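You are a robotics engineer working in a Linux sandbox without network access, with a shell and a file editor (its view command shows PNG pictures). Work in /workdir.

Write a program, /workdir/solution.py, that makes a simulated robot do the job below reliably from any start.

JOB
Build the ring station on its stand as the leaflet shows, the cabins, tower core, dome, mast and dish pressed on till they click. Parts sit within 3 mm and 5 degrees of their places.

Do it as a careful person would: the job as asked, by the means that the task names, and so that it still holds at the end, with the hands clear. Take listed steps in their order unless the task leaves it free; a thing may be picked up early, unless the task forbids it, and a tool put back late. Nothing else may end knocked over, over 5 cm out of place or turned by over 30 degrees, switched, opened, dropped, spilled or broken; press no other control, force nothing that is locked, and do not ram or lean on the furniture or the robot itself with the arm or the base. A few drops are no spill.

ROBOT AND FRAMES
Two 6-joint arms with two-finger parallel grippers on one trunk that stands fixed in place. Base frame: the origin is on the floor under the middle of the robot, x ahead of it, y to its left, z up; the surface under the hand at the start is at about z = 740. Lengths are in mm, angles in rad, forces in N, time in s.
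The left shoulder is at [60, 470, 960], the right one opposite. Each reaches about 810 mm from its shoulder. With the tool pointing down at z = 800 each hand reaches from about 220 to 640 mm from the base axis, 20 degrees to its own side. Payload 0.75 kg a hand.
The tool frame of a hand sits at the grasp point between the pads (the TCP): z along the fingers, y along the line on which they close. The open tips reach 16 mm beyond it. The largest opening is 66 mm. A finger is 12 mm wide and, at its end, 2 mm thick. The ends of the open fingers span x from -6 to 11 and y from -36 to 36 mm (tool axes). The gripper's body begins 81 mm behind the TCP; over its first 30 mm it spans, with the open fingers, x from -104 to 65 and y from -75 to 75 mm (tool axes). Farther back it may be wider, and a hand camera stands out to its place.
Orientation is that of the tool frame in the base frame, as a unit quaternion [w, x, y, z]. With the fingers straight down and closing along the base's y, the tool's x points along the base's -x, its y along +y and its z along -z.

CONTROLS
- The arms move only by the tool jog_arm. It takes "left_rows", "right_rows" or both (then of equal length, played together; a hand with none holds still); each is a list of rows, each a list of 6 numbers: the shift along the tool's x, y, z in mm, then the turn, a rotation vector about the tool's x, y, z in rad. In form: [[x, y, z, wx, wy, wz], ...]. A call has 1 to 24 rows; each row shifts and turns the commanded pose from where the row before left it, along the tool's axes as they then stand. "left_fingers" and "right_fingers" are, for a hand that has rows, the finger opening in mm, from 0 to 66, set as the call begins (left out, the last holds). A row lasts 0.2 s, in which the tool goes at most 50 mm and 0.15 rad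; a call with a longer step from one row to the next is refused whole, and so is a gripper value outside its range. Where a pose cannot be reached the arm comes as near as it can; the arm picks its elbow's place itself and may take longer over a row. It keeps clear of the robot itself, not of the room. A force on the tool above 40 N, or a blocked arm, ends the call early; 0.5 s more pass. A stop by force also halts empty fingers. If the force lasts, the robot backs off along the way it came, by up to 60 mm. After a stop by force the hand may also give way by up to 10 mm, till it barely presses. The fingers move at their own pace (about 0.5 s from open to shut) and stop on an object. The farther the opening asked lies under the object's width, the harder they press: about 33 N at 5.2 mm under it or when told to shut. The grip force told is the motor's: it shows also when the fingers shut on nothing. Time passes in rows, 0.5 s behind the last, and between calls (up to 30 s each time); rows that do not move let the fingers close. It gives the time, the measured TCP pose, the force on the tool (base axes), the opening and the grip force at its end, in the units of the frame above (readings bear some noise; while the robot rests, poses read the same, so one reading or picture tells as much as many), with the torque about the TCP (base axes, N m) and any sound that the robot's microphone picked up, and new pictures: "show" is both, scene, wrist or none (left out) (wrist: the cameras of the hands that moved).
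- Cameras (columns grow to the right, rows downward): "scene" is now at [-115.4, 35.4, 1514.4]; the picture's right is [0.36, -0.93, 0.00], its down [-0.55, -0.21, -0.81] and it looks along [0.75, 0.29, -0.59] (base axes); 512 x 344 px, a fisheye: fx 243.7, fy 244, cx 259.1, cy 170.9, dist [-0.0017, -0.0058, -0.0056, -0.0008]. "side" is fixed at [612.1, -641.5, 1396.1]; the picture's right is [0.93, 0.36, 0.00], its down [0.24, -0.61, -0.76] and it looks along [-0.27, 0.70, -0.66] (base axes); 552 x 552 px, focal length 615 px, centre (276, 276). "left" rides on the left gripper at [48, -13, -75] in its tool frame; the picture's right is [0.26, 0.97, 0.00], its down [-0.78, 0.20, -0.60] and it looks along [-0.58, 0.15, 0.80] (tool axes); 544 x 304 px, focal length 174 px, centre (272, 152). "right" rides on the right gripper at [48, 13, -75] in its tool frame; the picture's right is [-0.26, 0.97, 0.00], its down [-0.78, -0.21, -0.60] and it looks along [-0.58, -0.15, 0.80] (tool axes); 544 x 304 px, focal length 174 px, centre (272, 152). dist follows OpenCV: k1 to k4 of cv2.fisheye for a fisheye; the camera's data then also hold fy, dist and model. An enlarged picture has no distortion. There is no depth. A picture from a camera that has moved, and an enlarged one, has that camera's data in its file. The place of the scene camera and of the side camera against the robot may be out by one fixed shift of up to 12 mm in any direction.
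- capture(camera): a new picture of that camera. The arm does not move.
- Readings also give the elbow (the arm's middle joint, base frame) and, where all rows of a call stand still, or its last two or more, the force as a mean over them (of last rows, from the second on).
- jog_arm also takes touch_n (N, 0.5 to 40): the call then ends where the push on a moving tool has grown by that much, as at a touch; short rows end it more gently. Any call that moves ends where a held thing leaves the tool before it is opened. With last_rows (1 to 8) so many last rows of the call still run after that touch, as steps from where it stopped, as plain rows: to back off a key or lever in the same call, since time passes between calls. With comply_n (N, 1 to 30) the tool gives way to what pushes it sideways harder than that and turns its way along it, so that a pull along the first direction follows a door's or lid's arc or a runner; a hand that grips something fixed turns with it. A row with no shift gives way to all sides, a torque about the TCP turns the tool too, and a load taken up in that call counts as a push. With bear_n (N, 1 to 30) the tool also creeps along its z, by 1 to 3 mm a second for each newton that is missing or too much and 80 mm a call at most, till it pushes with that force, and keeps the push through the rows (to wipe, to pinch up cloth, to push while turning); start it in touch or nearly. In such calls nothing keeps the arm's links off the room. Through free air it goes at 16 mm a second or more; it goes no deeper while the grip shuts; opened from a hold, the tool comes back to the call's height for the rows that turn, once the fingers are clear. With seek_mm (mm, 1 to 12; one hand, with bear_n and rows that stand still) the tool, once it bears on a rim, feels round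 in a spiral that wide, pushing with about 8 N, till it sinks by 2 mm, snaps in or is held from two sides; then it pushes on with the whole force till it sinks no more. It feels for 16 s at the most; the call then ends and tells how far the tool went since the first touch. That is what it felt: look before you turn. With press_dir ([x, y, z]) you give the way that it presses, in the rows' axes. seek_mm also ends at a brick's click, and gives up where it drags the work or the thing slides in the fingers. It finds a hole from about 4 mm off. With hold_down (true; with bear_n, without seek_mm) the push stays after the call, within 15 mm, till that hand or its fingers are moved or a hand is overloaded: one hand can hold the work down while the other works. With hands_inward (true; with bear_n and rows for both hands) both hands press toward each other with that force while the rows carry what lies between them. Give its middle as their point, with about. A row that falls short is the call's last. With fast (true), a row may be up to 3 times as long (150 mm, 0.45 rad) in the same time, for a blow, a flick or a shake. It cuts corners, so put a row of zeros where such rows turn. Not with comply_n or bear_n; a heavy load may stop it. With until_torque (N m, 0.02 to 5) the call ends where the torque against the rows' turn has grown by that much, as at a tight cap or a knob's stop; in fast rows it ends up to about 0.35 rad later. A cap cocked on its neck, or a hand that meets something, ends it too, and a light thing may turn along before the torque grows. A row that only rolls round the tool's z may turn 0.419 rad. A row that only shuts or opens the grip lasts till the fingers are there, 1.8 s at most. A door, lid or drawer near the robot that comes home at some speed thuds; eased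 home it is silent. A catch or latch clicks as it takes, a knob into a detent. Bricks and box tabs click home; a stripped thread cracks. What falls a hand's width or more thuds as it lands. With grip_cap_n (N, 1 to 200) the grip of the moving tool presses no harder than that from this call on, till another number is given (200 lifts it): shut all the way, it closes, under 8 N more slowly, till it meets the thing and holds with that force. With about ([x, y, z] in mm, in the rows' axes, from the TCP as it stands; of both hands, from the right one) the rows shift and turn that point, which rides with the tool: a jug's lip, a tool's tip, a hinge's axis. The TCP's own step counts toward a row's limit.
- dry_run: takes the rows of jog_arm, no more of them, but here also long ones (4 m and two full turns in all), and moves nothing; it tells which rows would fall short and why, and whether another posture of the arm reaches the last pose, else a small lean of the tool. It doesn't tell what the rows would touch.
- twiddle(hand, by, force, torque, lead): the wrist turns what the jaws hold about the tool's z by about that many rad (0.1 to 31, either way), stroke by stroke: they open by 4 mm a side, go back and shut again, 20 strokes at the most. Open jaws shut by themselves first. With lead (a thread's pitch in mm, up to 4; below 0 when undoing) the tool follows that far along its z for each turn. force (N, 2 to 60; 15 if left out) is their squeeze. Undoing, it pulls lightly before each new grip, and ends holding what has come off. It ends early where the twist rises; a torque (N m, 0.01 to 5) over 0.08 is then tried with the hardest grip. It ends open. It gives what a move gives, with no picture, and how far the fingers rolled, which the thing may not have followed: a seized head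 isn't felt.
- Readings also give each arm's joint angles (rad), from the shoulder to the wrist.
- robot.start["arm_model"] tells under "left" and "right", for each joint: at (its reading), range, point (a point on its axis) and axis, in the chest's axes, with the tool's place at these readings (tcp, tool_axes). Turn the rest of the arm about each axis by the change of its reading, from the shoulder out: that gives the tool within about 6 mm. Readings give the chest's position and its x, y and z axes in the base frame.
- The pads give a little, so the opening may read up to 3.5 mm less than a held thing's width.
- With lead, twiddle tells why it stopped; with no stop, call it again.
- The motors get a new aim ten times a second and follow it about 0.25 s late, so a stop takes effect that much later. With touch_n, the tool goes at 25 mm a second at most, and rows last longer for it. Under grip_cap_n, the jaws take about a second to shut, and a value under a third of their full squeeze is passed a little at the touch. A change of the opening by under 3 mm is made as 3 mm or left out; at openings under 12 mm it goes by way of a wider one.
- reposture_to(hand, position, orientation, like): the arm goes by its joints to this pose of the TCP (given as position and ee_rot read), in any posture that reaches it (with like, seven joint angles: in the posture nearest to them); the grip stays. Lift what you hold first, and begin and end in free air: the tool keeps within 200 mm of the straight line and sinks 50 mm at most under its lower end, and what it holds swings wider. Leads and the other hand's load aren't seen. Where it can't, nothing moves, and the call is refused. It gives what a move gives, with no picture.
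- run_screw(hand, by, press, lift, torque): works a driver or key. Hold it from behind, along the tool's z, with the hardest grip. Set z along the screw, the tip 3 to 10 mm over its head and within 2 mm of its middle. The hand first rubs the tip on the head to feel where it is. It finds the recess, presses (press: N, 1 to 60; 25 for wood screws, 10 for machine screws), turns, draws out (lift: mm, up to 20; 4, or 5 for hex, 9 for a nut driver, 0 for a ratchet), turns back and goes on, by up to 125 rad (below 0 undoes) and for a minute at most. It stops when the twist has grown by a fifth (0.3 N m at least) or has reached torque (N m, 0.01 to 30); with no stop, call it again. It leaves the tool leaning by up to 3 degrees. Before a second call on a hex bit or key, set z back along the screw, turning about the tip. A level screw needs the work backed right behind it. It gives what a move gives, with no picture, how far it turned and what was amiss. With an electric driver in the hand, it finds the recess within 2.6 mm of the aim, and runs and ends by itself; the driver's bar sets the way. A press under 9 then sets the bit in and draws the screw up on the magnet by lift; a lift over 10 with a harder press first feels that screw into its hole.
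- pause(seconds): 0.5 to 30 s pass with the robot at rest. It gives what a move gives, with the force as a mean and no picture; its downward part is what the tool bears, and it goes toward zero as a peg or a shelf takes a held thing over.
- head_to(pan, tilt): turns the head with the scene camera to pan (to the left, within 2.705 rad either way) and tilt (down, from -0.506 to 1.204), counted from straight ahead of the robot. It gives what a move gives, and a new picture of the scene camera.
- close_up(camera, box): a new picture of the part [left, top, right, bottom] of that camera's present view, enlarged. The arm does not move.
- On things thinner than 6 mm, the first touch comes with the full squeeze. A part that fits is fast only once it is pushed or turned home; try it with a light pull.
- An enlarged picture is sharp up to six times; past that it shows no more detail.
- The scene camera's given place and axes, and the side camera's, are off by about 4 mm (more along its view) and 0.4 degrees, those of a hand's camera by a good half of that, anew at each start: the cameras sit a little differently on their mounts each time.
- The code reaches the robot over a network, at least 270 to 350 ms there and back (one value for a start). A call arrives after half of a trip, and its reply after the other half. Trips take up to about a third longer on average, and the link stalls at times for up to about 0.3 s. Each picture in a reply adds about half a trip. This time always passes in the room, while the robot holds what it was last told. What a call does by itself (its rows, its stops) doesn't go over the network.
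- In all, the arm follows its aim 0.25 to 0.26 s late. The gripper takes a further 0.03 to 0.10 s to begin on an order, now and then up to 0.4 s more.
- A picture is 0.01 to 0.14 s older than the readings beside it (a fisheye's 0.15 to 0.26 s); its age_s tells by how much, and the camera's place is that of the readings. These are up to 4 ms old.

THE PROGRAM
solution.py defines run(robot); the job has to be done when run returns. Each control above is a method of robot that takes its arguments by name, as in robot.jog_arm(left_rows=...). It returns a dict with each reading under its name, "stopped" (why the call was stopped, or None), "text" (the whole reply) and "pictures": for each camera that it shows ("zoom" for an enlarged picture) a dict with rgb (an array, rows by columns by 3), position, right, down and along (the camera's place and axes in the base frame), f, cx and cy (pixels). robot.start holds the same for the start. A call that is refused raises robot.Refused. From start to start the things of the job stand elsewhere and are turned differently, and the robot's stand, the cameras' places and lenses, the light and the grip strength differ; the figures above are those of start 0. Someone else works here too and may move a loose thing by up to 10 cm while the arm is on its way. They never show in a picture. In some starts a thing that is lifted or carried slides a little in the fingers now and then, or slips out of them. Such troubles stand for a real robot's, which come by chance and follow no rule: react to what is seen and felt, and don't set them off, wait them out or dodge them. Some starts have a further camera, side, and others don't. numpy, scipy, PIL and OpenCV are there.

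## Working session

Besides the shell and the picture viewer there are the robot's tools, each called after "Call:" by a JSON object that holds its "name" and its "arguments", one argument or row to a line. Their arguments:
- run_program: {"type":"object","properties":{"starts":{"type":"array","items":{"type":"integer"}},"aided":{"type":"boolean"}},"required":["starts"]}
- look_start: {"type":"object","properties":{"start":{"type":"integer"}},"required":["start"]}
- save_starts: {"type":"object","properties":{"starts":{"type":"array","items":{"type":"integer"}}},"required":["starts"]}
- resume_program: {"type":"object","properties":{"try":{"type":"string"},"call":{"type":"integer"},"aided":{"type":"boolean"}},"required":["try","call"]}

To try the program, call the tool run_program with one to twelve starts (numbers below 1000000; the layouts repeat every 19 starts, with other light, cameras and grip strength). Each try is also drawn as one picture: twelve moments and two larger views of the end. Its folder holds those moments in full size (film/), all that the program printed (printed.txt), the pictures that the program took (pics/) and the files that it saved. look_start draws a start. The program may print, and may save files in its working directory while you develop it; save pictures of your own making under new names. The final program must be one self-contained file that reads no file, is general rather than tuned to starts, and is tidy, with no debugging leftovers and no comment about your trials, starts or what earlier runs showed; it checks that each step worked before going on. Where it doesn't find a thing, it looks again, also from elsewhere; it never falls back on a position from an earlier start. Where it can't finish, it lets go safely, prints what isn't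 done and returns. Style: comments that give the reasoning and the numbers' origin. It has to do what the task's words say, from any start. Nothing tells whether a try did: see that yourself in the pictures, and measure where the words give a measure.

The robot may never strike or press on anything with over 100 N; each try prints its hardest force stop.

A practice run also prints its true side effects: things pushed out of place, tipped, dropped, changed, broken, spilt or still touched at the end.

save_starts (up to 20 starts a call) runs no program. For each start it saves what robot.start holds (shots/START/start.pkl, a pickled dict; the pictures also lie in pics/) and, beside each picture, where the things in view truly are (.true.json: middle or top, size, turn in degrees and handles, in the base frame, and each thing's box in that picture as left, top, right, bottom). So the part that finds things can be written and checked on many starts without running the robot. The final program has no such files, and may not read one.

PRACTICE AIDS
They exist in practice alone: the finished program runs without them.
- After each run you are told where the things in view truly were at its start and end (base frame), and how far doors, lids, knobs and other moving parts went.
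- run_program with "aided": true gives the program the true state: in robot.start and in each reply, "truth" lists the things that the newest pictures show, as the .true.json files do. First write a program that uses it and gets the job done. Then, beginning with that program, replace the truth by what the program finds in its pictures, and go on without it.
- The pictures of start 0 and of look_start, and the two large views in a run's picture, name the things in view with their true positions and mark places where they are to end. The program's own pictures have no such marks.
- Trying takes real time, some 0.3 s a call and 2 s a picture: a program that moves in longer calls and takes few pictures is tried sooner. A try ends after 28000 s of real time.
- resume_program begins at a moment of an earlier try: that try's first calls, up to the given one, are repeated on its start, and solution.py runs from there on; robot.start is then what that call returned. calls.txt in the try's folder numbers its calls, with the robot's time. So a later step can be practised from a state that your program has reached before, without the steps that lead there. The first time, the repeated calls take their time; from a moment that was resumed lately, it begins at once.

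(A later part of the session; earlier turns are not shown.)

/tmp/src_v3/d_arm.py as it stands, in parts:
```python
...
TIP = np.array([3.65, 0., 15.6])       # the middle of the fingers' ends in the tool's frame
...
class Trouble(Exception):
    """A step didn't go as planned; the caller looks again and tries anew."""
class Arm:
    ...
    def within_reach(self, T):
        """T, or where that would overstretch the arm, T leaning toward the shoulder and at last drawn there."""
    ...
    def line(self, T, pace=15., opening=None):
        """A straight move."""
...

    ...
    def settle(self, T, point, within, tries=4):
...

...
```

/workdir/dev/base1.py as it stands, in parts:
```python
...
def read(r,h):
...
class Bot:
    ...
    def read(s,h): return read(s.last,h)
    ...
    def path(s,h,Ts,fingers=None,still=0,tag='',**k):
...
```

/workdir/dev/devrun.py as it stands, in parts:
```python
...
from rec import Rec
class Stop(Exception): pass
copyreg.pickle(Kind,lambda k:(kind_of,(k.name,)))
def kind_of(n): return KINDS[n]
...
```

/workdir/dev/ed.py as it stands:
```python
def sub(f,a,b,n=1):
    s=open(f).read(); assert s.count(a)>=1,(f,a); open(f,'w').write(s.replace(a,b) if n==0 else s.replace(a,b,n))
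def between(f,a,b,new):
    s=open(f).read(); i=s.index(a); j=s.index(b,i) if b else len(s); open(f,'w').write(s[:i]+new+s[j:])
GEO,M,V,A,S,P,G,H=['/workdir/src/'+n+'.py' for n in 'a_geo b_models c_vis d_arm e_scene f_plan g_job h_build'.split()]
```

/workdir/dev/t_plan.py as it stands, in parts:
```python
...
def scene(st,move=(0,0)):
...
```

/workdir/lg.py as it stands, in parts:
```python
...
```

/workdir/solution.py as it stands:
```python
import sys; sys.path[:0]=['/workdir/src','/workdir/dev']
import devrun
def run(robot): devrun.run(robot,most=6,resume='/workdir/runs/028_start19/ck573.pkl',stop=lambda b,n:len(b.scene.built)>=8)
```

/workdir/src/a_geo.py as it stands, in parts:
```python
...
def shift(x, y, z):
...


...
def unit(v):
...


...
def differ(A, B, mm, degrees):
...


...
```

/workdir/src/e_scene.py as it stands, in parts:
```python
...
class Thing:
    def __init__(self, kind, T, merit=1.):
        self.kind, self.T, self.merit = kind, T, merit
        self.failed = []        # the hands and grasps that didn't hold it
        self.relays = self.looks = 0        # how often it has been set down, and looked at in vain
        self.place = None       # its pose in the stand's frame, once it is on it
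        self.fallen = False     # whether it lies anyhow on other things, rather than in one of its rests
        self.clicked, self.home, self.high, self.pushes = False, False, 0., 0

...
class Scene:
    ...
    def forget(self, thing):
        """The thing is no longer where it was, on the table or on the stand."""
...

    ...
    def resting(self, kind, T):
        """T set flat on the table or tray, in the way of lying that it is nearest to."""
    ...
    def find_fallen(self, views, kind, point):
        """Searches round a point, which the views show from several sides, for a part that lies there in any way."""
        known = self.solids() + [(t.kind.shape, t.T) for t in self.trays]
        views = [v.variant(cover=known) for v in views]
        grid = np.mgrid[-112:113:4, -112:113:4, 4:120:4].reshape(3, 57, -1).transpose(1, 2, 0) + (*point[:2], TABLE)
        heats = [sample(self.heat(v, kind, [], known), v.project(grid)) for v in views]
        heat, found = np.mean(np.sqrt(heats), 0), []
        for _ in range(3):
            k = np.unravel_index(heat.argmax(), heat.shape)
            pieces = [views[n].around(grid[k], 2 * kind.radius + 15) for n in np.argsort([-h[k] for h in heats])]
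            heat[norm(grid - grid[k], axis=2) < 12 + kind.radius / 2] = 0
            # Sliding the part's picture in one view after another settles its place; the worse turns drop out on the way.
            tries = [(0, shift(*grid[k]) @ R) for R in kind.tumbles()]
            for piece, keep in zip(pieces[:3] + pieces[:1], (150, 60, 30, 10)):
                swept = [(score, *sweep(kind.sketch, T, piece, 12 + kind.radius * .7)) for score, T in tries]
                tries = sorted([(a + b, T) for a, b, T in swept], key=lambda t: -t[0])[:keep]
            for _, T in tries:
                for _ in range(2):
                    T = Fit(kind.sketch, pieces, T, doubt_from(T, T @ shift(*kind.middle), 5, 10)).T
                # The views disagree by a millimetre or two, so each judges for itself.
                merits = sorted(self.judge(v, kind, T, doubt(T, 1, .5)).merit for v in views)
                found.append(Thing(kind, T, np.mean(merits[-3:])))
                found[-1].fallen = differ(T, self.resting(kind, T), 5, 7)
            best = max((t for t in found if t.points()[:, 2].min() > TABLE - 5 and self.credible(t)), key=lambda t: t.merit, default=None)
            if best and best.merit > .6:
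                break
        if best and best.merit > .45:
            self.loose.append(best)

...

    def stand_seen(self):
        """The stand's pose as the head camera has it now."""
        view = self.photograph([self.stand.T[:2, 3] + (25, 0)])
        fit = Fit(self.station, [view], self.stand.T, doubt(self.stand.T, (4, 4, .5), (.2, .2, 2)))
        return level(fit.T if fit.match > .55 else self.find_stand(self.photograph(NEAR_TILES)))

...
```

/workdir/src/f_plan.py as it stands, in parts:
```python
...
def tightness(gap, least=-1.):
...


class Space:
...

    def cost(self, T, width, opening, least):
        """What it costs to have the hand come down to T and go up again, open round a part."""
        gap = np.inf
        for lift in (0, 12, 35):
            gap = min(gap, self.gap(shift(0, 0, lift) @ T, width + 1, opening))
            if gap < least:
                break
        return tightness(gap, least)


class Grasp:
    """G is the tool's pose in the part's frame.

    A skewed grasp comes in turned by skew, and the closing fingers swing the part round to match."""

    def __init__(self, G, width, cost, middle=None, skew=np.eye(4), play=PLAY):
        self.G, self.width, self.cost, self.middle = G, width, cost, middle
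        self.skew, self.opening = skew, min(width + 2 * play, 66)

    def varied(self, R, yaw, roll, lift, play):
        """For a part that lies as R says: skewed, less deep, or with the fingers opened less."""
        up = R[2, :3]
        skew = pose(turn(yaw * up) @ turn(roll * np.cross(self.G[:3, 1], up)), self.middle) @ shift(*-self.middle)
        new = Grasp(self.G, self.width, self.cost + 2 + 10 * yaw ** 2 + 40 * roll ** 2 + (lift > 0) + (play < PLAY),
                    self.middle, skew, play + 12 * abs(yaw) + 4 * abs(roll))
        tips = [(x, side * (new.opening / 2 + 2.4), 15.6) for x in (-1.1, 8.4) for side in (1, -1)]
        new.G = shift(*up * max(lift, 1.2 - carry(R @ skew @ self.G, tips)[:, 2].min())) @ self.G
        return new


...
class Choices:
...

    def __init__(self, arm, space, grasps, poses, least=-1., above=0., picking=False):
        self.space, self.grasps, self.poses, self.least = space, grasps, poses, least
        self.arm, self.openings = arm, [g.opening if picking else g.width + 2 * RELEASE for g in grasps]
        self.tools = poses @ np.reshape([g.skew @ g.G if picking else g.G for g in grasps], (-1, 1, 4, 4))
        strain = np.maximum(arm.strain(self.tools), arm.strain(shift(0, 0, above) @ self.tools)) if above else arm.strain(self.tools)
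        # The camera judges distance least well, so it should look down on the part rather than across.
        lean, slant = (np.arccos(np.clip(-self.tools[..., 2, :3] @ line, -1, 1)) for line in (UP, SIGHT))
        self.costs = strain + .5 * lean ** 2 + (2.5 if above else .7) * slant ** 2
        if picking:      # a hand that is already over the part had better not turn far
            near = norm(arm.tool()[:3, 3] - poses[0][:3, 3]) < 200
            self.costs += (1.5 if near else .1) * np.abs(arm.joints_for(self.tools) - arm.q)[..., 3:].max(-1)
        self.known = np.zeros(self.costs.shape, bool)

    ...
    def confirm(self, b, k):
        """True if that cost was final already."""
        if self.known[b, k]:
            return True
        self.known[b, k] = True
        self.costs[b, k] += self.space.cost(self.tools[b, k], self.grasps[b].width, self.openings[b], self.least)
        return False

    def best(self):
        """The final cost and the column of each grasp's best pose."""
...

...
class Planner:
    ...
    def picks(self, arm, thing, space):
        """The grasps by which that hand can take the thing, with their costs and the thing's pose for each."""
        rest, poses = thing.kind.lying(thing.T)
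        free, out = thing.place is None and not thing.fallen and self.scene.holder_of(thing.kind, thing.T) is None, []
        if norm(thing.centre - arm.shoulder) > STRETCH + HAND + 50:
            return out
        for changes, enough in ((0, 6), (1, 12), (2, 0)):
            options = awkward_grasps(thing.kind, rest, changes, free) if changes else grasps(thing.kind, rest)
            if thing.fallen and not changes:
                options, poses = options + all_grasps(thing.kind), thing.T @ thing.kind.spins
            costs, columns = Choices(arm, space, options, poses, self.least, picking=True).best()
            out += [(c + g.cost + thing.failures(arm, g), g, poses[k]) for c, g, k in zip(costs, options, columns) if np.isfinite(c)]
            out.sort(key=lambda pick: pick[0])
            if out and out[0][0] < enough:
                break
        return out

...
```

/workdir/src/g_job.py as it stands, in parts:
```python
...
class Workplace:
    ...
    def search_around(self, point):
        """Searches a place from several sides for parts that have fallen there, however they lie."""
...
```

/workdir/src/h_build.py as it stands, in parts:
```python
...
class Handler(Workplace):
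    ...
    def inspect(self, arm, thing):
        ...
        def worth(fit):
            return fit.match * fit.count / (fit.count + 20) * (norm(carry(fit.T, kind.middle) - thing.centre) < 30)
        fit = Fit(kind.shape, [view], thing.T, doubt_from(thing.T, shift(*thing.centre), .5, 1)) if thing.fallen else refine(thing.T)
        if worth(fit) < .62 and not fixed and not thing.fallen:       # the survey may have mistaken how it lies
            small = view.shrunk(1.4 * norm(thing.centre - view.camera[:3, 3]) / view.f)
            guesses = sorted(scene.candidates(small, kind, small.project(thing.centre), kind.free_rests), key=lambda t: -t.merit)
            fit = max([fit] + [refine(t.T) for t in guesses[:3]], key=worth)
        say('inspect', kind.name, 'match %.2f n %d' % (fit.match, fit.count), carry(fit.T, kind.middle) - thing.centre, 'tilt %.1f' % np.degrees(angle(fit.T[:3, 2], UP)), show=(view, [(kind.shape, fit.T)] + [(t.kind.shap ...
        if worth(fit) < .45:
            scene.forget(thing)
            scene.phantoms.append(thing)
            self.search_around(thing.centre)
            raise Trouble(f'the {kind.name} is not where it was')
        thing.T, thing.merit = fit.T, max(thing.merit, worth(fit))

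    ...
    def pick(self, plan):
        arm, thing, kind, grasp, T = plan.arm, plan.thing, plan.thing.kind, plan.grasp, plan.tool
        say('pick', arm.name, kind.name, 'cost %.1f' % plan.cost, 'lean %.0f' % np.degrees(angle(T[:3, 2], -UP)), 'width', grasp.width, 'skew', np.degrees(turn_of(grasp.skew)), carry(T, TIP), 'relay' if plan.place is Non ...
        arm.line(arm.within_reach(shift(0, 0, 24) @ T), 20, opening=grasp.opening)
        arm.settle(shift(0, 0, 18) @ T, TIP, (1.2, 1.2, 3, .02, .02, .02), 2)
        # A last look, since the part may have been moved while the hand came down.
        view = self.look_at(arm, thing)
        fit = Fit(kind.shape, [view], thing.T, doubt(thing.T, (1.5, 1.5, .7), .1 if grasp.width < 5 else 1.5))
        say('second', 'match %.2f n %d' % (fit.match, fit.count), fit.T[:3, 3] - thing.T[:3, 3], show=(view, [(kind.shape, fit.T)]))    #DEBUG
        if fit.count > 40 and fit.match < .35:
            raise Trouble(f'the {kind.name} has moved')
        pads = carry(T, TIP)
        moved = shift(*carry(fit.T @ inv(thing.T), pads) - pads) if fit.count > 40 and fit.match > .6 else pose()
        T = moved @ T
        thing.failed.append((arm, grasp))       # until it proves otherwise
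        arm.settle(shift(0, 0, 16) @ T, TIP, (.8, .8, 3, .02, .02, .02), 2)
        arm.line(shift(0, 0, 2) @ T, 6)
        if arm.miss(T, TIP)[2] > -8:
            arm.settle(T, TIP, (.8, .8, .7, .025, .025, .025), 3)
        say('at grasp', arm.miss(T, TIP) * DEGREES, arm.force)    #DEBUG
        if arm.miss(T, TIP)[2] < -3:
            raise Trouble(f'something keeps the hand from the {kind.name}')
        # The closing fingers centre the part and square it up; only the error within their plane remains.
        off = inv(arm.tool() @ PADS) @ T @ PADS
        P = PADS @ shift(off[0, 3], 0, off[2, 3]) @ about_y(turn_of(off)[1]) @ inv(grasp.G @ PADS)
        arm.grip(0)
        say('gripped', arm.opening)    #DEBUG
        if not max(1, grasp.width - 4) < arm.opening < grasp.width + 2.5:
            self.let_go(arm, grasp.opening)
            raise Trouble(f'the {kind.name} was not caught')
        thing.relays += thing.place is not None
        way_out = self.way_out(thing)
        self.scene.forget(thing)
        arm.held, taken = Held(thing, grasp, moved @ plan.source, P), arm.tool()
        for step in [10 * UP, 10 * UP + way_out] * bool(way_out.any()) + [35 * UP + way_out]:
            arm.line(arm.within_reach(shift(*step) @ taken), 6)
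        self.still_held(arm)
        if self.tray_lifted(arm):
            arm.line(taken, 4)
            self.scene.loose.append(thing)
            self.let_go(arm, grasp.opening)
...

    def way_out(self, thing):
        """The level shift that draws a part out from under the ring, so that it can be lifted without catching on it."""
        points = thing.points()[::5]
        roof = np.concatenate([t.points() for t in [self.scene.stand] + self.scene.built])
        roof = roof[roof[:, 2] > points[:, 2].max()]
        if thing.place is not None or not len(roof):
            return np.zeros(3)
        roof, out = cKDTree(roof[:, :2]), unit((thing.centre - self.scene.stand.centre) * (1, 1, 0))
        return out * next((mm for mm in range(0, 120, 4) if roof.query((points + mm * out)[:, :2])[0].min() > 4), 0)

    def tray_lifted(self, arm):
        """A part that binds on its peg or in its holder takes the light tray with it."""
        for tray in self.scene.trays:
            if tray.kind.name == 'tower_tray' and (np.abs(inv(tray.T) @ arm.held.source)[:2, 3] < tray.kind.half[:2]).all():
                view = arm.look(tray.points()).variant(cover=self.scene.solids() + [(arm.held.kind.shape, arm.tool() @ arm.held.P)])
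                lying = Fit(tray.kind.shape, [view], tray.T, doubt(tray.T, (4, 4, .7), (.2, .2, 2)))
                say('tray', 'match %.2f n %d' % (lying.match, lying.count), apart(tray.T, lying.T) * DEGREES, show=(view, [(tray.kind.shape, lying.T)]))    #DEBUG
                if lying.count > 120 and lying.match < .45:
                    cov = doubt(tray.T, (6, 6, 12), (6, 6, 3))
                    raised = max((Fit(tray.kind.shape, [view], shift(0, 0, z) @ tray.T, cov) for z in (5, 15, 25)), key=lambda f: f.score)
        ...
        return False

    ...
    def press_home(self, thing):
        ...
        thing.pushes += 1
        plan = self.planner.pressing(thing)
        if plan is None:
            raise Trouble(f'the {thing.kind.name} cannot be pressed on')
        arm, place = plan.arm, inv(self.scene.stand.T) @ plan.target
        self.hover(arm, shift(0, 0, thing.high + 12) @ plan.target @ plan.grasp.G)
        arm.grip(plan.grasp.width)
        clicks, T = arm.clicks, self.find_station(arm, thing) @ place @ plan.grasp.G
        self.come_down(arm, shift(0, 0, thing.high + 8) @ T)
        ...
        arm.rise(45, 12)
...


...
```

View /tmp/m.png

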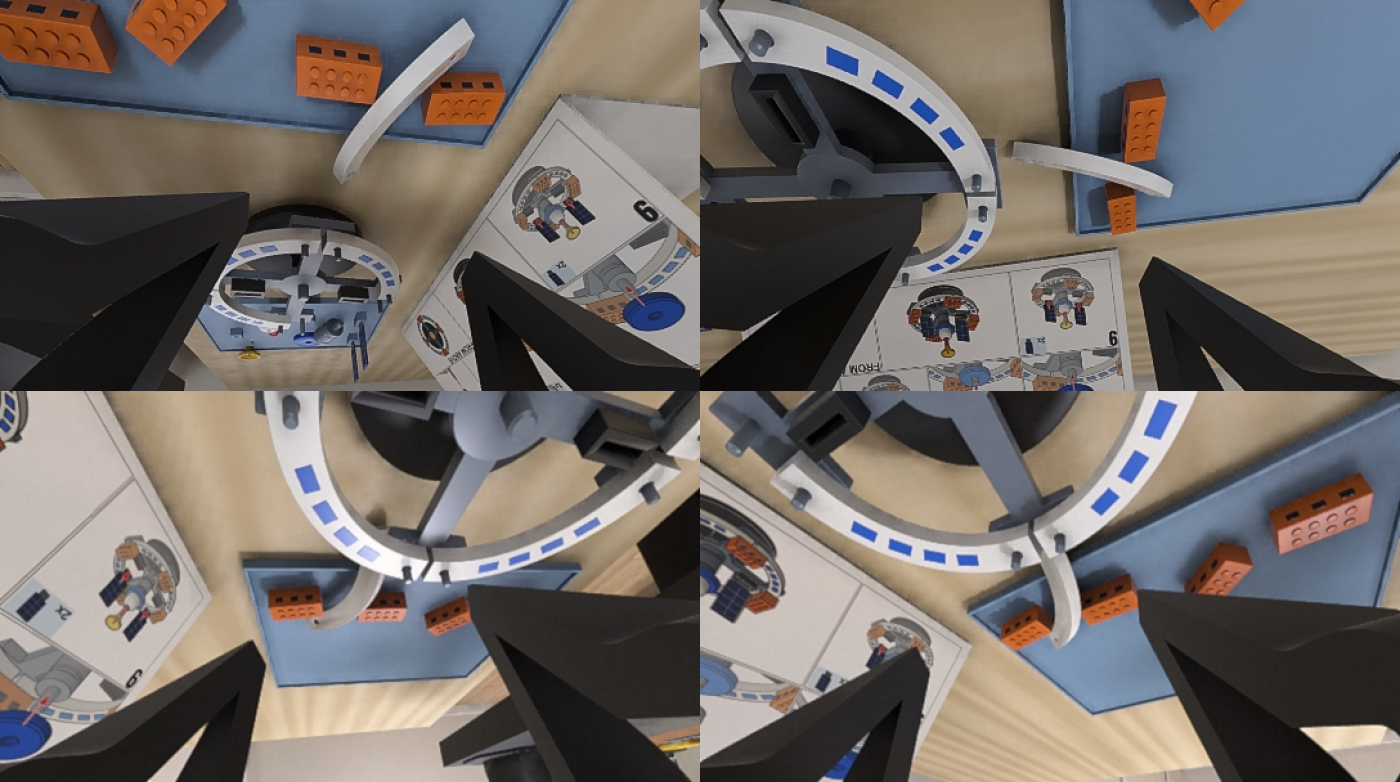

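```bash
cd /workdir; cat > /tmp/e.py <<'E'
import sys; sys.path.insert(0,'/workdir/dev')
from ed import *
sub(H,'''            if plan is None:
                raise Trouble(f'no hand can take the {things[0].kind.name}')''','''            if plan is None:
                thing = min((t for t in things if not t.fallen), key=lambda t: t.merit, default=None)
                if thing:       # it may lie otherwise than it seemed
                    self.scene.forget(thing)
                    self.search_around(thing.centre)
                raise Trouble(f'no hand can take the {things[0].kind.name}')''')
sub(S,'''                found[-1].fallen = differ(T, self.resting(kind, T), 5, 7)''','''                found[-1].fallen = differ(T, self.resting(kind, T), 5, 7) or norm((found[-1].centre - self.stand.centre)[:2]) < 100''')
sub(S,'''# whether it lies anyhow on other things, rather than in one of its rests''','''# whether it lies anyhow on other things or under the ring, where one view can't place it''')
E
python3 /tmp/e.py; sed -i 's/most=6/most=4/' solution.py
```

```text
(no output)
```

Call:
{"name": "resume_program", "arguments": {
  "try": "028_start19",
  "call": 573,
  "aided": true
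}}

```text
start 19: the program ran to its end; ended at 1187 s after 112 calls; force stops 0; side effects: none; picture: runs/032_start19/film.png
truly, at the start (base frame, mm): station stand middle [431.0, -8.0, 773.0], turned 87.0 degrees; ring segment middle [625.0, 283.0, 745.0], turned 60.0 degrees; cabin middle [546.0, 162.0, 754.0], turned -90.0 degrees; ring segment middle [492.0, 276.0, 750.0], turned -90.0 degrees; cabin middle [482.0, 162.0, 754.0], turned -90.0 degrees; ring segment middle [434.0, 276.0, 750.0], turned -90.0 degrees; cabin middle [418.0, 162.0, 754.0], turned -90.0 degrees; ring segment middle [376.0, 276.0, 750.0], turned -90.0 degrees; cabin middle [354.0, 162.0, 754.0], turned -90.0 degrees; deck ring middle [474.0, -258.0, 750.0], turned -21.0 degrees; solar panel middle [537.0, -187.0, 785.0], turned -88.0 degrees; solar panel middle [540.0, -277.0, 785.0], turned -88.0 degrees; tower core middle [487.0, -167.0, 759.0], turned -118.0 degrees; dome middle [402.0, -197.0, 756.0], turned 81.0 degrees; mast middle [417.0, -249.0, 751.0], turned -97.0 degrees; radar dish middle [344.0, -210.0, 754.0], turned -17.0 degrees
truly, at the end (base frame, mm): station stand middle [441.0, 4.0, 773.0], turned 100.0 degrees; ring segment middle [483.0, 63.0, 793.0], turned -35.0 degrees; cabin middle [520.0, 18.0, 807.0], turned -169.0 degrees; ring segment middle [500.0, -38.0, 793.0], turned -125.0 degrees; cabin middle [427.0, 83.0, 807.0], turned 100.0 degrees; ring segment middle [400.0, -56.0, 793.0], turned 145.0 degrees; cabin middle [382.0, 46.0, 761.0], turned -21.0 degrees; ring segment middle [382.0, 45.0, 793.0], turned 55.0 degrees; cabin middle [362.0, -10.0, 807.0], turned 10.0 degrees; deck ring middle [474.0, -258.0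, 750.0], turned -21.0 degrees; solar panel middle [537.0, -187.0, 785.0], turned -88.0 degrees; solar panel middle [540.0, -277.0, 785.0], turned -88.0 degrees; tower core middle [486.0, -167.0, 759.0], turned -118.0 degrees; dome middle [402.0, -197.0, 756.0], turned 81.0 degrees; mast middle [417.0, -249.0, 751.0], turned -97.0 degrees; radar dish middle [344.0, -210.0, 754.0], turned -17.0 degrees
['1 cabin not fitted', '1 core not fitted', '1 deck not fitted', '1 dome not fitted', '1 mast not fitted', '1 dish not fitted', '2 panel not fitted']
```

```bash
cd /workdir; python3 lg.py 032_start19 0 1900 '.' | grep -v 'station match\|placed segment\|lowered\|placed cabin' | cut -c1-200 | head -70
```

```text
573 == checkpoint cabin 7 cpu 1
589 before
589 fallen [('cabin', 0.68, array([377.01, 44.81, 757.98]), 82)] False
589 TROUBLE no hand can take the cabin
605 before
605 fallen [('cabin', 0.68, array([377.01, 44.81, 757.98]), 82)] False
605 == checkpoint cabin 7 cpu 49
611 inspect cabin match 0.81 n 195 [-0.12 -0.58 0.35] tilt 83.0
611 pick left cabin cost 13.2 lean 33 width 41.5 skew [0. 0. 0.] [379.22 46.02 753.35] 
614 second match 0.92 n 127 [-0.44 -0.41 -0.37]
617 at grasp [5.33 9.69 -14.67 0.32 0.38 1.78] [-8.8 8.4 15.]
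617 TROUBLE something keeps the hand from the cabin
635 == checkpoint cabin 7 cpu 65
641 inspect cabin match 0.87 n 184 [-0.09 -0.79 0.17] tilt 84.9
641 pick left cabin cost 15.3 lean 21 width 41.5 skew [0. 0. 0.] [378.8 43.24 752.94] relay
645 second match 0.79 n 167 [0.59 -2.13 -1.93]
648 at grasp [0.56 4.11 -15.14 0.12 0.59 1.01] [-10.6 12.6 20.1]
648 TROUBLE something keeps the hand from the cabin
666 == checkpoint cabin 7 cpu 80
670 inspect cabin match 0.70 n 188 [1.06 -2.21 0.9] tilt 83.8
670 pick right cabin cost 15.4 lean 21 width 41.5 skew [0. 0. 0.] [379.88 40.99 753.85] relay
673 second match 0.68 n 75 [1.31 -0.42 -0.96]
679 at grasp [-0.16 0.85 0.85 0.28 0.09 -0.15] [-4.9 -11.1 1.5]
680 gripped 20.2
682 TROUBLE the cabin was not caught
685 undone ['1 cabin not fitted', '1 core not fitted', '1 deck not fitted', '1 dome not fitted', '1 mast not fitted', '1 dish not fitted', '2 panel not fitted']
685 end cpu 92 mem 305
```

```bash
cd /workdir; cat > /tmp/e.py <<'E'
import sys; sys.path.insert(0,'/workdir/dev')
from ed import *
s=open(H).read(); i=s.index('    def way_out(self, thing):'); j=s.index('    def tray_lifted'); open(H,'w').write(s[:i]+s[j:])
sub(S,'''    def stand_seen(self):''','''    def way_out(self, thing):
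        """The level shift that draws a part out from under the ring, so that it can be lifted without catching on it."""
        points, out = thing.points()[::5], (thing.centre - self.stand.centre) * (1, 1, 0)
        roof = np.concatenate([t.points() for t in [self.stand] + self.built])
        roof = roof[roof[:, 2] > points[:, 2].max()]
        if thing.place is not None or not len(roof) or norm(out) > 170:
            return np.zeros(3)
        roof, out = cKDTree(roof[:, :2]), unit(out)
        return out * next((mm for mm in range(0, 120, 4) if roof.query((points + mm * out)[:, :2])[0].min() > 4), 0)

    def stand_seen(self):''')
between(P,'''    def cost(self, T, width, opening, least):''','''class Grasp:''','''    def cost(self, T, width, opening, least, way_out):
        """What it costs to have the hand come down to T and go up again, open round a part.

        Under the ring it comes in along its fingers and leaves by way_out, and must not have the ring between them."""
        gap, steps = np.inf, np.outer((0, 12, 35), UP)
        if way_out.any():
            width, steps = 0, [*np.outer((0, 20, 45, 75), -T[:3, 2]), 10 * UP + way_out / 2, 10 * UP + way_out, 35 * UP + way_out]
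        for step in steps:
            gap = min(gap, self.gap(shift(*step) @ T, width + 1, opening))
            if gap < least:
                break
        return tightness(gap, least)


''')
sub(P,'''least=-1., above=0., picking=False):
        self.space, self.grasps, self.poses, self.least = space, grasps, poses, least''','''least=-1., above=0., picking=False, way_out=np.zeros(3)):
        self.space, self.grasps, self.poses, self.least, self.way_out = space, grasps, poses, least, way_out''')
sub(P,'''self.openings[b], self.least)''','''self.openings[b], self.least, self.way_out)''')
sub(P,'''self.least, picking=True).best()''','''self.least, picking=True, way_out=self.scene.way_out(thing)).best()''')
sub(H,'''        arm.line(arm.within_reach(shift(0, 0, 24) @ T), 20, opening=grasp.opening)
        arm.settle(shift(0, 0, 18) @ T, TIP''','''        way_out = self.scene.way_out(thing)
        back = -T[:3, 2] if way_out.any() else UP
        arm.line(arm.within_reach(shift(*24 * back) @ T), 20, opening=grasp.opening)
        arm.settle(shift(*18 * back) @ T, TIP''')
sub(H,'''        arm.settle(shift(0, 0, 16) @ T, TIP, (.8, .8, 3, .02, .02, .02), 2)
        arm.line(shift(0, 0, 2) @ T, 6)''','''        arm.settle(shift(*16 * back) @ T, TIP, (.8, .8, 3, .02, .02, .02), 2)
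        arm.line(shift(*2 * back) @ T, 6)''')
sub(H,'''        way_out = self.way_out(thing)
''','')
E
python3 /tmp/e.py; grep -n "way_out" src/*.py | cut -c1-150; cat src/d_arm.py | sed -n 120,277p
```

```text
src/e_scene.py:382:    def way_out(self, thing):
src/f_plan.py:65:    def cost(self, T, width, opening, least, way_out):
src/f_plan.py:68:        Under the ring it comes in along its fingers and leaves by way_out, and must not have the ring between them."""
src/f_plan.py:70:        if way_out.any():
src/f_plan.py:71:            width, steps = 0, [*np.outer((0, 20, 45, 75), -T[:3, 2]), 10 * UP + way_out / 2, 10 * UP + way_out, 35 * UP + way_out]
src/f_plan.py:179:    def __init__(self, arm, space, grasps, poses, least=-1., above=0., picking=False, way_out=np.zeros(3)):
src/f_plan.py:180:        self.space, self.grasps, self.poses, self.least, self.way_out = space, grasps, poses, least, way_out
src/f_plan.py:203:        self.costs[b, k] += self.space.cost(self.tools[b, k], self.grasps[b].width, self.openings[b], self.least, self.way_out)
src/f_plan.py:260:            costs, columns = Choices(arm, space, options, poses, self.least, picking=True, way_out=self.scene.way_out(thing)).best()
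src/h_build.py:109:        way_out = self.scene.way_out(thing)
src/h_build.py:110:        back = -T[:3, 2] if way_out.any() else UP
src/h_build.py:141:        for step in [10 * UP, 10 * UP + way_out] * bool(way_out.any()) + [35 * UP + way_out]:

    def note(self, reply):
        """Takes in a reply's readings. The joints are told to 1 mrad; the position sharpens them."""
        q = np.array(reply[self.name + '_joint angles'])[[0, 1, 3, 4, 5, 6]]
        p = self.forward(q)[:3, 3]
        J = np.array([self.forward(q + d)[:3, 3] - p for d in np.eye(6) * 1e-4]).T * 1e4
        self.q = q + J.T @ np.linalg.solve(J @ J.T + 1e4 * EYE, reply[self.name + '_position'] - p)
        self.opening = reply[self.name + '_opening']
        self.force = np.array(reply[self.name + '_wrist_force'])
        self.reply = reply
        self.listen(reply)

    def listen(self, reply):
        for line in reply['text'].split('\n'):
            if line.startswith('heard'):
                self.clicks += line.count('snap') + line.count('click')
                self.pops += line.count('pop')

    def check(self):
        if self.reply['stopped']:
            self.aim = self.q       # a stop sets the command to the measured pose
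            raise Trouble(self.reply['stopped'])

    def jog(self, rows, opening=None):
        args = {self.name + '_rows': [[float(x) for x in row] for row in rows]}
        if opening is not None:
            args[self.name + '_fingers'] = float(np.clip(opening, 0, 66))
        self.note(self.robot.jog_arm(show='none', **args))
        self.check()

    def command(self, aim):
        """An absolute move. Unlike a jog it leaves no drift in the command, so the fine work is done by it."""
        T = self.forward(aim)
        x, y, z, w = Rotation.from_matrix(T[:3, :3]).as_quat().tolist()
        try:
            self.note(self.robot.reposture_to(hand=self.name, position=T[:3, 3].tolist(), orientation=[w, x, y, z],
                                              like=np.insert(aim, 2, 0).tolist()))
        except self.robot.Refused as refusal:
            raise Trouble(f'a move was refused ({refusal})')
        self.aim = aim
        self.check()

    def grip(self, opening):
        self.jog([[0] * 6] * 2, opening)

    def lag(self, q):
        """Friction and weight leave each joint off its command: by the first row when it last moved
        down its scale, by the second when up. Measured in free air; the shoulder's grows with reach."""
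        r = UPPER * np.sin(q[1] + CRANK) + FORE * np.sin(q[1] + q[2])
        return np.array([[2.6, .074 * r, 11, 1.7, 5.5, 2.5], [-2.6, .027 * (r - 285), 1, -1.7, -.5, -3]]) * 1e-3 + self.extra_lag

    def lead(self, q, aim, goal):
        """The command that takes the joints from q, held by aim, to goal.

        A joint that is to stay is commanded well inside its friction, where the scatter can't move it."""
        most, least = self.lag(goal)
        inside = np.minimum(2 * LANDING, (most - least) / 2)
        stay = np.clip(aim, q - most + inside, q - least - inside)
        return np.where(np.abs(goal - q) > 2e-5, goal - np.where(goal > q, least, most), stay)

    def follow(self, stops, pace=40., opening=None):
        """Runs through the joint angles in stops at pace mm a row, easing in and out."""
        aims, q = [self.aim], self.q
        for stop in stops:
            aims += [self.lead(q, aims[-1], q + (stop - q) * .1)]
            aims += [self.lead(q + (stop - q) * .1, aims[-1], stop)]
            q = stop
        fine = np.concatenate([np.linspace(a, b, 10, endpoint=False) for a, b in zip(aims, aims[1:])] + [aims[-1:]])
        poses = [self.forward(q) for q in fine]
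        steps = np.array([apart(A, B) for A, B in zip(poses, poses[1:])])
        run = np.r_[0, np.cumsum(np.maximum(norm(steps[:, :3], axis=1) / pace, norm(steps[:, 3:], axis=1) / .13))]
        n = int(run[-1] + 1)
        shares = np.minimum(np.minimum(np.arange(1, n + 3), np.arange(n + 2, 0, -1)), 2.5) if n > 3 else np.ones(n)
        at = np.r_[0, np.cumsum(shares)] / shares.sum() * run[-1]
        path = np.array([np.interp(at, run, column) for column in fine.T]).T
        rows = [apart(self.forward(a), self.forward(b)) for a, b in zip(path, path[1:])]
        for first in range(0, len(rows), 24):
            self.jog(rows[first:first + 24], opening)
        self.aim = path[-1]
        if norm(self.tool()[:3, 3] - self.tool(stops[-1])[:3, 3]) > 30:
            self.aim = self.q
            raise Trouble(f'the {self.name} arm fell short')

    def line(self, T, pace=15., opening=None):
        """A straight move."""
        A = self.tool()
        d = apart(A, T)
        n = int(norm(d[:3]) / 15) + 1
        self.follow([self.joints_for(nudge(A, d * (k + 1) / n)) for k in range(n)], pace, opening)

    def rise(self, mm, pace=15.):
        self.line(self.within_reach(shift(0, 0, mm) @ self.tool()), pace)

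    def step(self, T, point, within, free=True):
        """One correction toward T by the readings; within scales the six parts of the miss.

        Every joint that moves lands a little off, so it uses the set of joints that promises the least
        remaining error. In free air, where they land also improves the model of their lag."""
        e, J = self.miss(T, point) / within, self.jacobian(point) / np.array(within)[:, None]
        least, move = e @ e, None
        for chosen in JOINT_SETS:
            dq = np.zeros(6)
            dq[chosen] = np.linalg.solve(J[:, chosen].T @ J[:, chosen] + np.eye(len(chosen)) * 300, J[:, chosen].T @ e)
            left = ((J @ dq - e) ** 2).sum() + ((J * LANDING * (dq != 0)) ** 2).sum() / 2
            if left < least:
                least, move = left, dq
        if move is None:
            return False
        before = self.q
        self.command(self.lead(self.q, self.aim, self.q + move))
        for j in np.nonzero((self.q - before) * np.sign(move) > LANDING / 2)[0] if free else ():
            way = int(move[j] > 0)
            self.extra_lag[way, j] += .25 * np.clip((self.q - self.aim - self.lag(self.q)[way])[j], -.006, .006)
        return True

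    def settle(self, T, point, within, tries=4):
        for _ in range(tries):
            if norm(self.miss(T, point) / within) < 1 or not self.step(T, point, within):
                return

    def bear(self, T, point, force):
        """Presses that point of the tool, held up at T, on what is under it with a force (N, base axes).

        A command that merely lay deeper would also shove sideways, by about 0.7 of the push, since the joints
        give unequally. So each joint is commanded on by just its own torque over its stiffness."""
        q, J = self.joints_for(T), self.jacobian(point)
        lag, sinking = self.lag(q), np.linalg.solve(J, (0, 0, -1, 0, 0, 0))
        trail = lag.mean(0) + np.clip(sinking / 5e-4, -1, 1) * (lag[1] - lag[0]) / 2
        self.command(q - trail + J[:3].T @ force / 1000 / STIFFNESS)

    def picture(self, box):
        """That part of the hand camera's view, enlarged."""
        reply = self.robot.close_up(camera=self.name, box=[float(x) for x in box])
        self.listen(reply)
        view = View(reply['pictures']['zoom'])
        view.q = self.inverse(view.camera @ inv(self.eye_read))
        view.tool = self.tool(view.q)
        return view.variant(view.tool @ self.eye, [(fingers(self.opening), view.tool)])

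    def look(self, points, border=1.25):
        """An enlarged picture that takes in these points."""
        size = np.array([self.lens.w, self.lens.h], float)
        uv = np.clip(self.lens.pixel(carry(inv(self.tool() @ self.eye), points)), 0, size)
        half = size / 2 * np.clip((np.ptp(uv, axis=0) * border / size).max(), 1 / 6, 1)
        middle = np.clip((uv.min(0) + uv.max(0)) / 2, half, size - half)
        return self.picture(np.r_[middle - half, middle + half])

    def find_eye(self):
        """The camera sits some mm off its nominal place; the open fingertips in its picture tell how."""
        tips = [TIP + (0, y, z) for y in (-42, 42) for z in (0, -20)]
        view = self.look(carry(self.tool(), tips)).variant(self.eye_read)
        view.cover, shape, T = view.cover[:0], fingers(self.opening), pose()
        for _ in range(3):
            fit = Fit(shape, [view], pose(), doubt(pose(), 3, .02), T)
            T = fit.T
        if fit.match < .6:
            raise Trouble('the fingertips are not clear in the picture')
        self.eye = inv(T) @ self.eye_read
```

Call:
{"name": "resume_program", "arguments": {
  "try": "028_start19",
  "call": 573,
  "aided": true
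}}

```text
start 19: the program ran to its end; ended at 1169 s after 114 calls; force stops 0; side effects: none; picture: runs/033_start19/film.png
truly, at the start (base frame, mm): station stand middle [431.0, -8.0, 773.0], turned 87.0 degrees; ring segment middle [625.0, 283.0, 745.0], turned 60.0 degrees; cabin middle [546.0, 162.0, 754.0], turned -90.0 degrees; ring segment middle [492.0, 276.0, 750.0], turned -90.0 degrees; cabin middle [482.0, 162.0, 754.0], turned -90.0 degrees; ring segment middle [434.0, 276.0, 750.0], turned -90.0 degrees; cabin middle [418.0, 162.0, 754.0], turned -90.0 degrees; ring segment middle [376.0, 276.0, 750.0], turned -90.0 degrees; cabin middle [354.0, 162.0, 754.0], turned -90.0 degrees; deck ring middle [474.0, -258.0, 750.0], turned -21.0 degrees; solar panel middle [537.0, -187.0, 785.0], turned -88.0 degrees; solar panel middle [540.0, -277.0, 785.0], turned -88.0 degrees; tower core middle [487.0, -167.0, 759.0], turned -118.0 degrees; dome middle [402.0, -197.0, 756.0], turned 81.0 degrees; mast middle [417.0, -249.0, 751.0], turned -97.0 degrees; radar dish middle [344.0, -210.0, 754.0], turned -17.0 degrees
truly, at the end (base frame, mm): station stand middle [431.0, -8.0, 773.0], turned 86.0 degrees; ring segment middle [485.0, 39.0, 793.0], turned -49.0 degrees; cabin middle [510.0, -14.0, 807.0], turned 176.0 degrees; ring segment middle [478.0, -63.0, 793.0], turned -139.0 degrees; cabin middle [437.0, 72.0, 807.0], turned 86.0 degrees; ring segment middle [376.0, -55.0, 793.0], turned 131.0 degrees; cabin middle [425.0, -88.0, 807.0], turned 86.0 degrees; ring segment middle [384.0, 46.0, 793.0], turned 41.0 degrees; cabin middle [351.0, -2.0, 807.0], turned -4.0 degrees; deck ring middle [474.0, -258.0, 750.0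], turned -21.0 degrees; solar panel middle [537.0, -187.0, 785.0], turned -88.0 degrees; solar panel middle [540.0, -277.0, 785.0], turned -88.0 degrees; tower core middle [487.0, -167.0, 759.0], turned -118.0 degrees; dome middle [402.0, -197.0, 756.0], turned 81.0 degrees; mast middle [417.0, -249.0, 751.0], turned -97.0 degrees; radar dish middle [344.0, -210.0, 754.0], turned -17.0 degrees
```

```bash
cd /workdir; python3 lg.py 033_start19 0 1900 '.' | grep -v 'station match\|placed segment\|lowered' | cut -c1-200 | head -70
```

```text
573 == checkpoint cabin 7 cpu 1
578 inspect cabin match 0.84 n 146 [1.47 -9.49 -21.52] tilt 103.8
578 pick left cabin cost 48.3 lean 25 width 19 skew [17.19 0. -0.] [366.67 46.38 748.87] relay
582 second match 0.88 n 86 [-0.46 -0.85 0.34]
587 at grasp [-0.33 0.56 -0.42 0.03 0.81 0.31] [-0.6 0.7 1.6]
588 gripped 17.4
592 held match 0.40 n 320 [0.52 1.59 -1.66 -3.58 -0.04 -0.21] true [7. -4.2 22.9] t 84
596 held match 0.70 n 325 [-8.33 0.93 -3.49 -2.79 -27.28 0.9] true [-10.6 10.5 19.] t 91
599 held match 0.56 n 252 [0.14 0.49 -0.02 -0.13 -0.11 -1.41] true [-13. 3.6 25.9] t 93
603 set down cabin [-1.51 -0.86 1.08 -0.27 0.35 -0.28]
605 == checkpoint cabin 7 cpu 66
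612 inspect cabin match 0.12 n 472 [-13.15 -5.43 0.23] tilt 89.8
629 before
629 fallen [('cabin', 0.75, array([324.87, 149.15, 758.05]), 7)] False
629 TROUBLE the cabin is not where it was
645 placed cabin clicked match 0.73 n 531 [-0.11 -0.33 0.06 -0.07 -0.19 0.92] true [-0.8 0.3 -0.6] t 0
645 placed cabin clicked match 0.74 n 646 [0.06 -0.14 0.42 0.84 0.17 0.06] true [-0.8 0.3 -0.6] t 0
645 placed cabin clicked match 0.74 n 750 [0.19 -0.02 0.27 0.73 -0.51 0.18] true [-0.8 0.3 -0.6] t 0
645 == checkpoint cabin 7 cpu 79
651 inspect cabin match 0.87 n 500 [-0.05 -0.24 -0.26] tilt 7.1
651 pick left cabin cost 3.4 lean 38 width 41.5 skew [0. 0. 0.] [323.18 145.65 753.44] 
655 second match 0.90 n 500 [-0.09 -0.36 -0.07]
659 at grasp [-0.33 0.31 0.33 -0.18 -0.02 -0.23] [-2.4 2.6 3.5]
660 gripped 41.1
662 held match 0.87 n 500 [-0.04 -0.29 -1.05 0.37 -0.29 0.45] true [-1.8 -0.3 -0.5] t 7
665 held match 0.90 n 500 [-0.18 0.1 0.42 0.08 0.04 -0.13] true [-1.7 -0.5 -1.7] t 0
672 held match 0.87 n 500 [-0.1 0.05 0.05 -0.24 -0.01 0.1] true [-1.5 0.2 -1.6] t 1
672 miss [-0.58 0.57 -2.08 0.21 0.51 0.11]
676 lined up [0.24 -0.31 0.09 -0.11 -0.1 -0.31] true [-0.7 -0.7 -0.8] t 1
680 pushed 3 [-0.6 -0.26 -4.95 0.17 0.14 -0.02] [4.6 -5.9 3.]
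682 pressed 8 [-0.31 0.79 -3.12 0.55 -0.08 -0.35] [6.2 -8.7 12.4]
683  > reposture_to heard: snap
683 pressed 12 [-0.3 0.09 -2.55 0.38 -0.07 -0.13] [2.7 -4. 16.4]
684 relaxed [-0.32 0.14 -2.55 0.3 0.01 -0.15] [-3.2 2.3 5.5] true [-0.9 -0.5 -1.] t 1
687 placed cabin clicked match 0.91 n 461 [0.17 -0.11 1.5 0.33 -0.74 0.21] true [0.3 -0.2 -0.6] t 0
687 == checkpoint core 8 cpu 82
687 end cpu 82 mem 334
```

```bash
cd /workdir; cat > /tmp/e.py <<'E'
import sys; sys.path.insert(0,'/workdir/dev')
from ed import *
sub(S,'''differ(T, self.resting(kind, T), 5, 7) or norm((found[-1].centre - self.stand.centre)[:2]) < 100''','''differ(T, self.resting(kind, T), 5, 7) or self.at_ring(found[-1])''')
sub(S,'''    def way_out(self, thing):''','''    def at_ring(self, thing):
        return norm((thing.centre - self.stand.centre)[:2]) < 100

    def way_out(self, thing):''')
sub(H,'''        if worth(fit) < .45:
            scene.forget(thing)''','''        if worth(fit) < .45 or scene.at_ring(thing) and not thing.fallen:
            scene.forget(thing)''')
sub('/workdir/dev/devrun.py','class Stop(Exception): pass','class Stop(Exception): pass\nThing.fallen=False')
E
python3 /tmp/e.py; grep -a "checkpoint" runs/027_start0/log.txt | cut -c1-60 | tail -12; ls runs/027_start0 | head -40
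```

```text
 370.0 #227 == checkpoint segment 3 cpu 33
 453.3 #280 == checkpoint cabin 4 cpu 36
 510.5 #319 == checkpoint cabin 5 cpu 38
 565.8 #360 == checkpoint cabin 6 cpu 40
 618.8 #399 == checkpoint cabin 7 cpu 42
 666.0 #436 == checkpoint core 8 cpu 44
 734.5 #484 == checkpoint deck 9 cpu 46
 819.7 #538 == checkpoint dome 10 cpu 50
 873.9 #578 == checkpoint mast 11 cpu 52
 928.7 #619 == checkpoint dish 12 cpu 55
 986.0 #661 == checkpoint panel 13 cpu 57
1050.8 #707 == checkpoint panel 14 cpu 61
calls.txt
ck121.pkl
ck161.pkl
ck203.pkl
ck227.pkl
ck280.pkl
ck319.pkl
ck360.pkl
ck399.pkl
ck436.pkl
ck484.pkl
ck538.pkl
ck578.pkl
ck619.pkl
ck661.pkl
ck707.pkl
ck79.pkl
dbg
film
film.png
log.txt
pics
printed.txt
solution.py
```

```bash
cd /workdir; cat > solution.py <<'E'
import sys; sys.path[:0]=['/workdir/src','/workdir/dev']
import devrun
def run(robot): devrun.run(robot,most=14,resume='/workdir/runs/027_start0/ck484.pkl',drops=dict(deck=[70],dome=[95],mast=[110],dish=[120],panel=[140]))
E
```

```text
(no output)
```

Call:
{"name": "resume_program", "arguments": {
  "try": "027_start0",
  "call": 484,
  "aided": true
}}

```text
start 0: the program ran to its end; ended at 1497 s after 460 calls; force stops 6, the hardest at 45 N; side effects: st dome is still touched; picture: runs/034_start0/film.png
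truly, at the start (base frame, mm): station stand middle [431.0, -8.0, 773.0], turned 87.0 degrees; ring segment middle [625.0, 283.0, 745.0], turned 60.0 degrees; cabin middle [546.0, 162.0, 754.0], turned -90.0 degrees; ring segment middle [492.0, 276.0, 750.0], turned -90.0 degrees; cabin middle [482.0, 162.0, 754.0], turned -90.0 degrees; ring segment middle [434.0, 276.0, 750.0], turned -90.0 degrees; cabin middle [418.0, 162.0, 754.0], turned -90.0 degrees; ring segment middle [376.0, 276.0, 750.0], turned -90.0 degrees; cabin middle [354.0, 162.0, 754.0], turned -90.0 degrees; deck ring middle [474.0, -258.0, 750.0], turned -21.0 degrees; solar panel middle [537.0, -187.0, 785.0], turned -88.0 degrees; solar panel middle [540.0, -277.0, 785.0], turned -88.0 degrees; tower core middle [487.0, -167.0, 759.0], turned -118.0 degrees; dome middle [402.0, -197.0, 756.0], turned 81.0 degrees; mast middle [417.0, -249.0, 751.0], turned -97.0 degrees; radar dish middle [344.0, -210.0, 754.0], turned -17.0 degrees
truly, at the end (base frame, mm): station stand middle [430.0, -2.0, 773.0], turned 83.0 degrees; ring segment middle [475.0, -59.0, 793.0], turned -142.0 degrees; cabin middle [509.0, -12.0, 807.0], turned 173.0 degrees; ring segment middle [386.0, 55.0, 793.0], turned 38.0 degrees; cabin middle [440.0, 77.0, 807.0], turned 82.0 degrees; ring segment middle [487.0, 42.0, 793.0], turned -52.0 degrees; cabin middle [351.0, 8.0, 807.0], turned -7.0 degrees; ring segment middle [373.0, -47.0, 793.0], turned 128.0 degrees; cabin middle [420.0, -81.0, 807.0], turned -97.0 degrees; deck ring middle [430.0, -2.0, 837.0], turned -112.0 degrees; solar panel middle [603.0, -138.0, 785.0], turned -84.0 degrees; solar panel middle [613.0, -228.0, 785.0], turned -84.0 degrees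; tower core middle [430.0, -2.0, 820.0], turned -55.0 degrees; dome middle [423.0, -299.0, 760.0], turned -1.0 degrees; mast middle [493.0, -211.0, 751.0], turned -83.0 degrees; radar dish middle [416.0, -175.0, 754.0], turned -13.0 degrees
['1 dome not fitted', '1 mast not fitted', '1 dish not fitted', '2 panel not fitted']
```

```bash
cd /workdir; python3 lg.py 034_start0 0 2900 'DROP|LANDED|TROUBLE|fallen|inspect|pick|undone|checkpoint|Error|heard|set down' | cut -c1-200 | head -90
```

```text
484 == checkpoint deck 9 cpu 2
488 inspect deck match 0.98 n 346 [-0.03 0.15 -1.39] tilt 0.7
488 pick right deck cost 2.1 lean 14 width 50 skew [0. 0. 0.] [475.03 -258.81 745.96] 
500 DROP deck [446.04 -69.58 908.82] r 64
502 TROUBLE injected drop
502 TROUBLE the deck slipped out
512 LANDED [(array([112., -90., 5.]), 144, 0)]
520 == checkpoint deck 9 cpu 7
525 inspect deck match 0.99 n 370 [0.11 0. -0.81] tilt 0.3
525 pick right deck cost 1.1 lean 14 width 50 skew [0. 0. 0.] [545.98 -97.02 741.54] 
576 == checkpoint dome 10 cpu 11
580 inspect dome match 1.00 n 215 [-0. 0.06 0.14] tilt 0.3
580 pick right dome cost 1.7 lean 21 width 34 skew [0. 0. 0.] [401.85 -199.54 748.05] 
592 DROP dome [415.4 -99.72 900.72] r 93
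594  > jog_arm heard: thud
595 TROUBLE injected drop
595 TROUBLE the dome slipped out
604 LANDED [(array([83., -111., 13.]), 138, 165)]
612 == checkpoint dome 10 cpu 16
616 inspect dome match 1.00 n 238 [0.5 0.45 12.48] tilt 2.9
616 pick right dome cost 1.9 lean 14 width 34 skew [0. 0. 0.] [516.57 -116.2 754.83] 
695 TROUBLE the stand has moved
705 set down dome [-3.94 -3.7 -10.7 -0.86 1.42 -0.04]
705 TROUBLE something lies where the dome was to go
717 set down dome [-3.04 -3.9 -11.44 -0.8 1.25 -0.03]
717 TROUBLE something lies where the dome was to go
729 set down dome [-1.34 -1.57 -3.59 -0.17 0.79 0.12]
741 == checkpoint dome 10 cpu 38
745 inspect dome match 1.00 n 225 [-0.03 -0.02 11.07] tilt 0.4
745 pick right dome cost 1.6 lean 21 width 34 skew [0. 0. 0.] [453.36 -272.59 758.98] 
768 TROUBLE the dome has slid in the fingers
778 set down dome [-5.1 -3.2 -10.41 -0.72 1.57 0.39]
778 TROUBLE something lies where the dome was to go
790 set down dome [-1.83 -2. -2.85 -0.65 -0.03 0.36]
802 == checkpoint dome 10 cpu 63
806 inspect dome match 0.52 n 200 [-3.31 -28.03 7.58] tilt 90.2
806 == checkpoint dome 10 cpu 73
810 inspect dome match 1.00 n 241 [-0.87 -7.26 3.75] tilt 1.4
810 pick right dome cost 2.0 lean 13 width 34 skew [0. 0. 0.] [347.08 -132.61 753.66] 
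898 TROUBLE stopped (right hand): the force on the tool passed its limit at 45 N (the readings are from after the stop); the commanded pose is now the measured one
911 TROUBLE the stand has moved
919 TROUBLE stopped in row 6 (right hand): the force on the tool passed its limit at 41 N (the readings are from after the stop); the commanded pose is now the measured one
925 TROUBLE the right arm fell short
932 TROUBLE stopped in row 5 (right hand): the force on the tool passed its limit at 40 N (the readings are from after the stop); the commanded pose is now the measured one
936 TROUBLE stopped in row 11 (right hand): the force on the tool passed its limit at 40 N (the readings are from after the stop); the commanded pose is now the measured one
940 TROUBLE stopped in row 11 (right hand): the force on the tool passed its limit at 44 N (the readings are from after the stop); the commanded pose is now the measured one
944 TROUBLE stopped in row 11 (right hand): the force on the tool passed its limit at 44 N (the readings are from after the stop); the commanded pose is now the measured one
944 undone ['1 dome not fitted', '1 mast not fitted', '1 dish not fitted', '2 panel not fitted']
```

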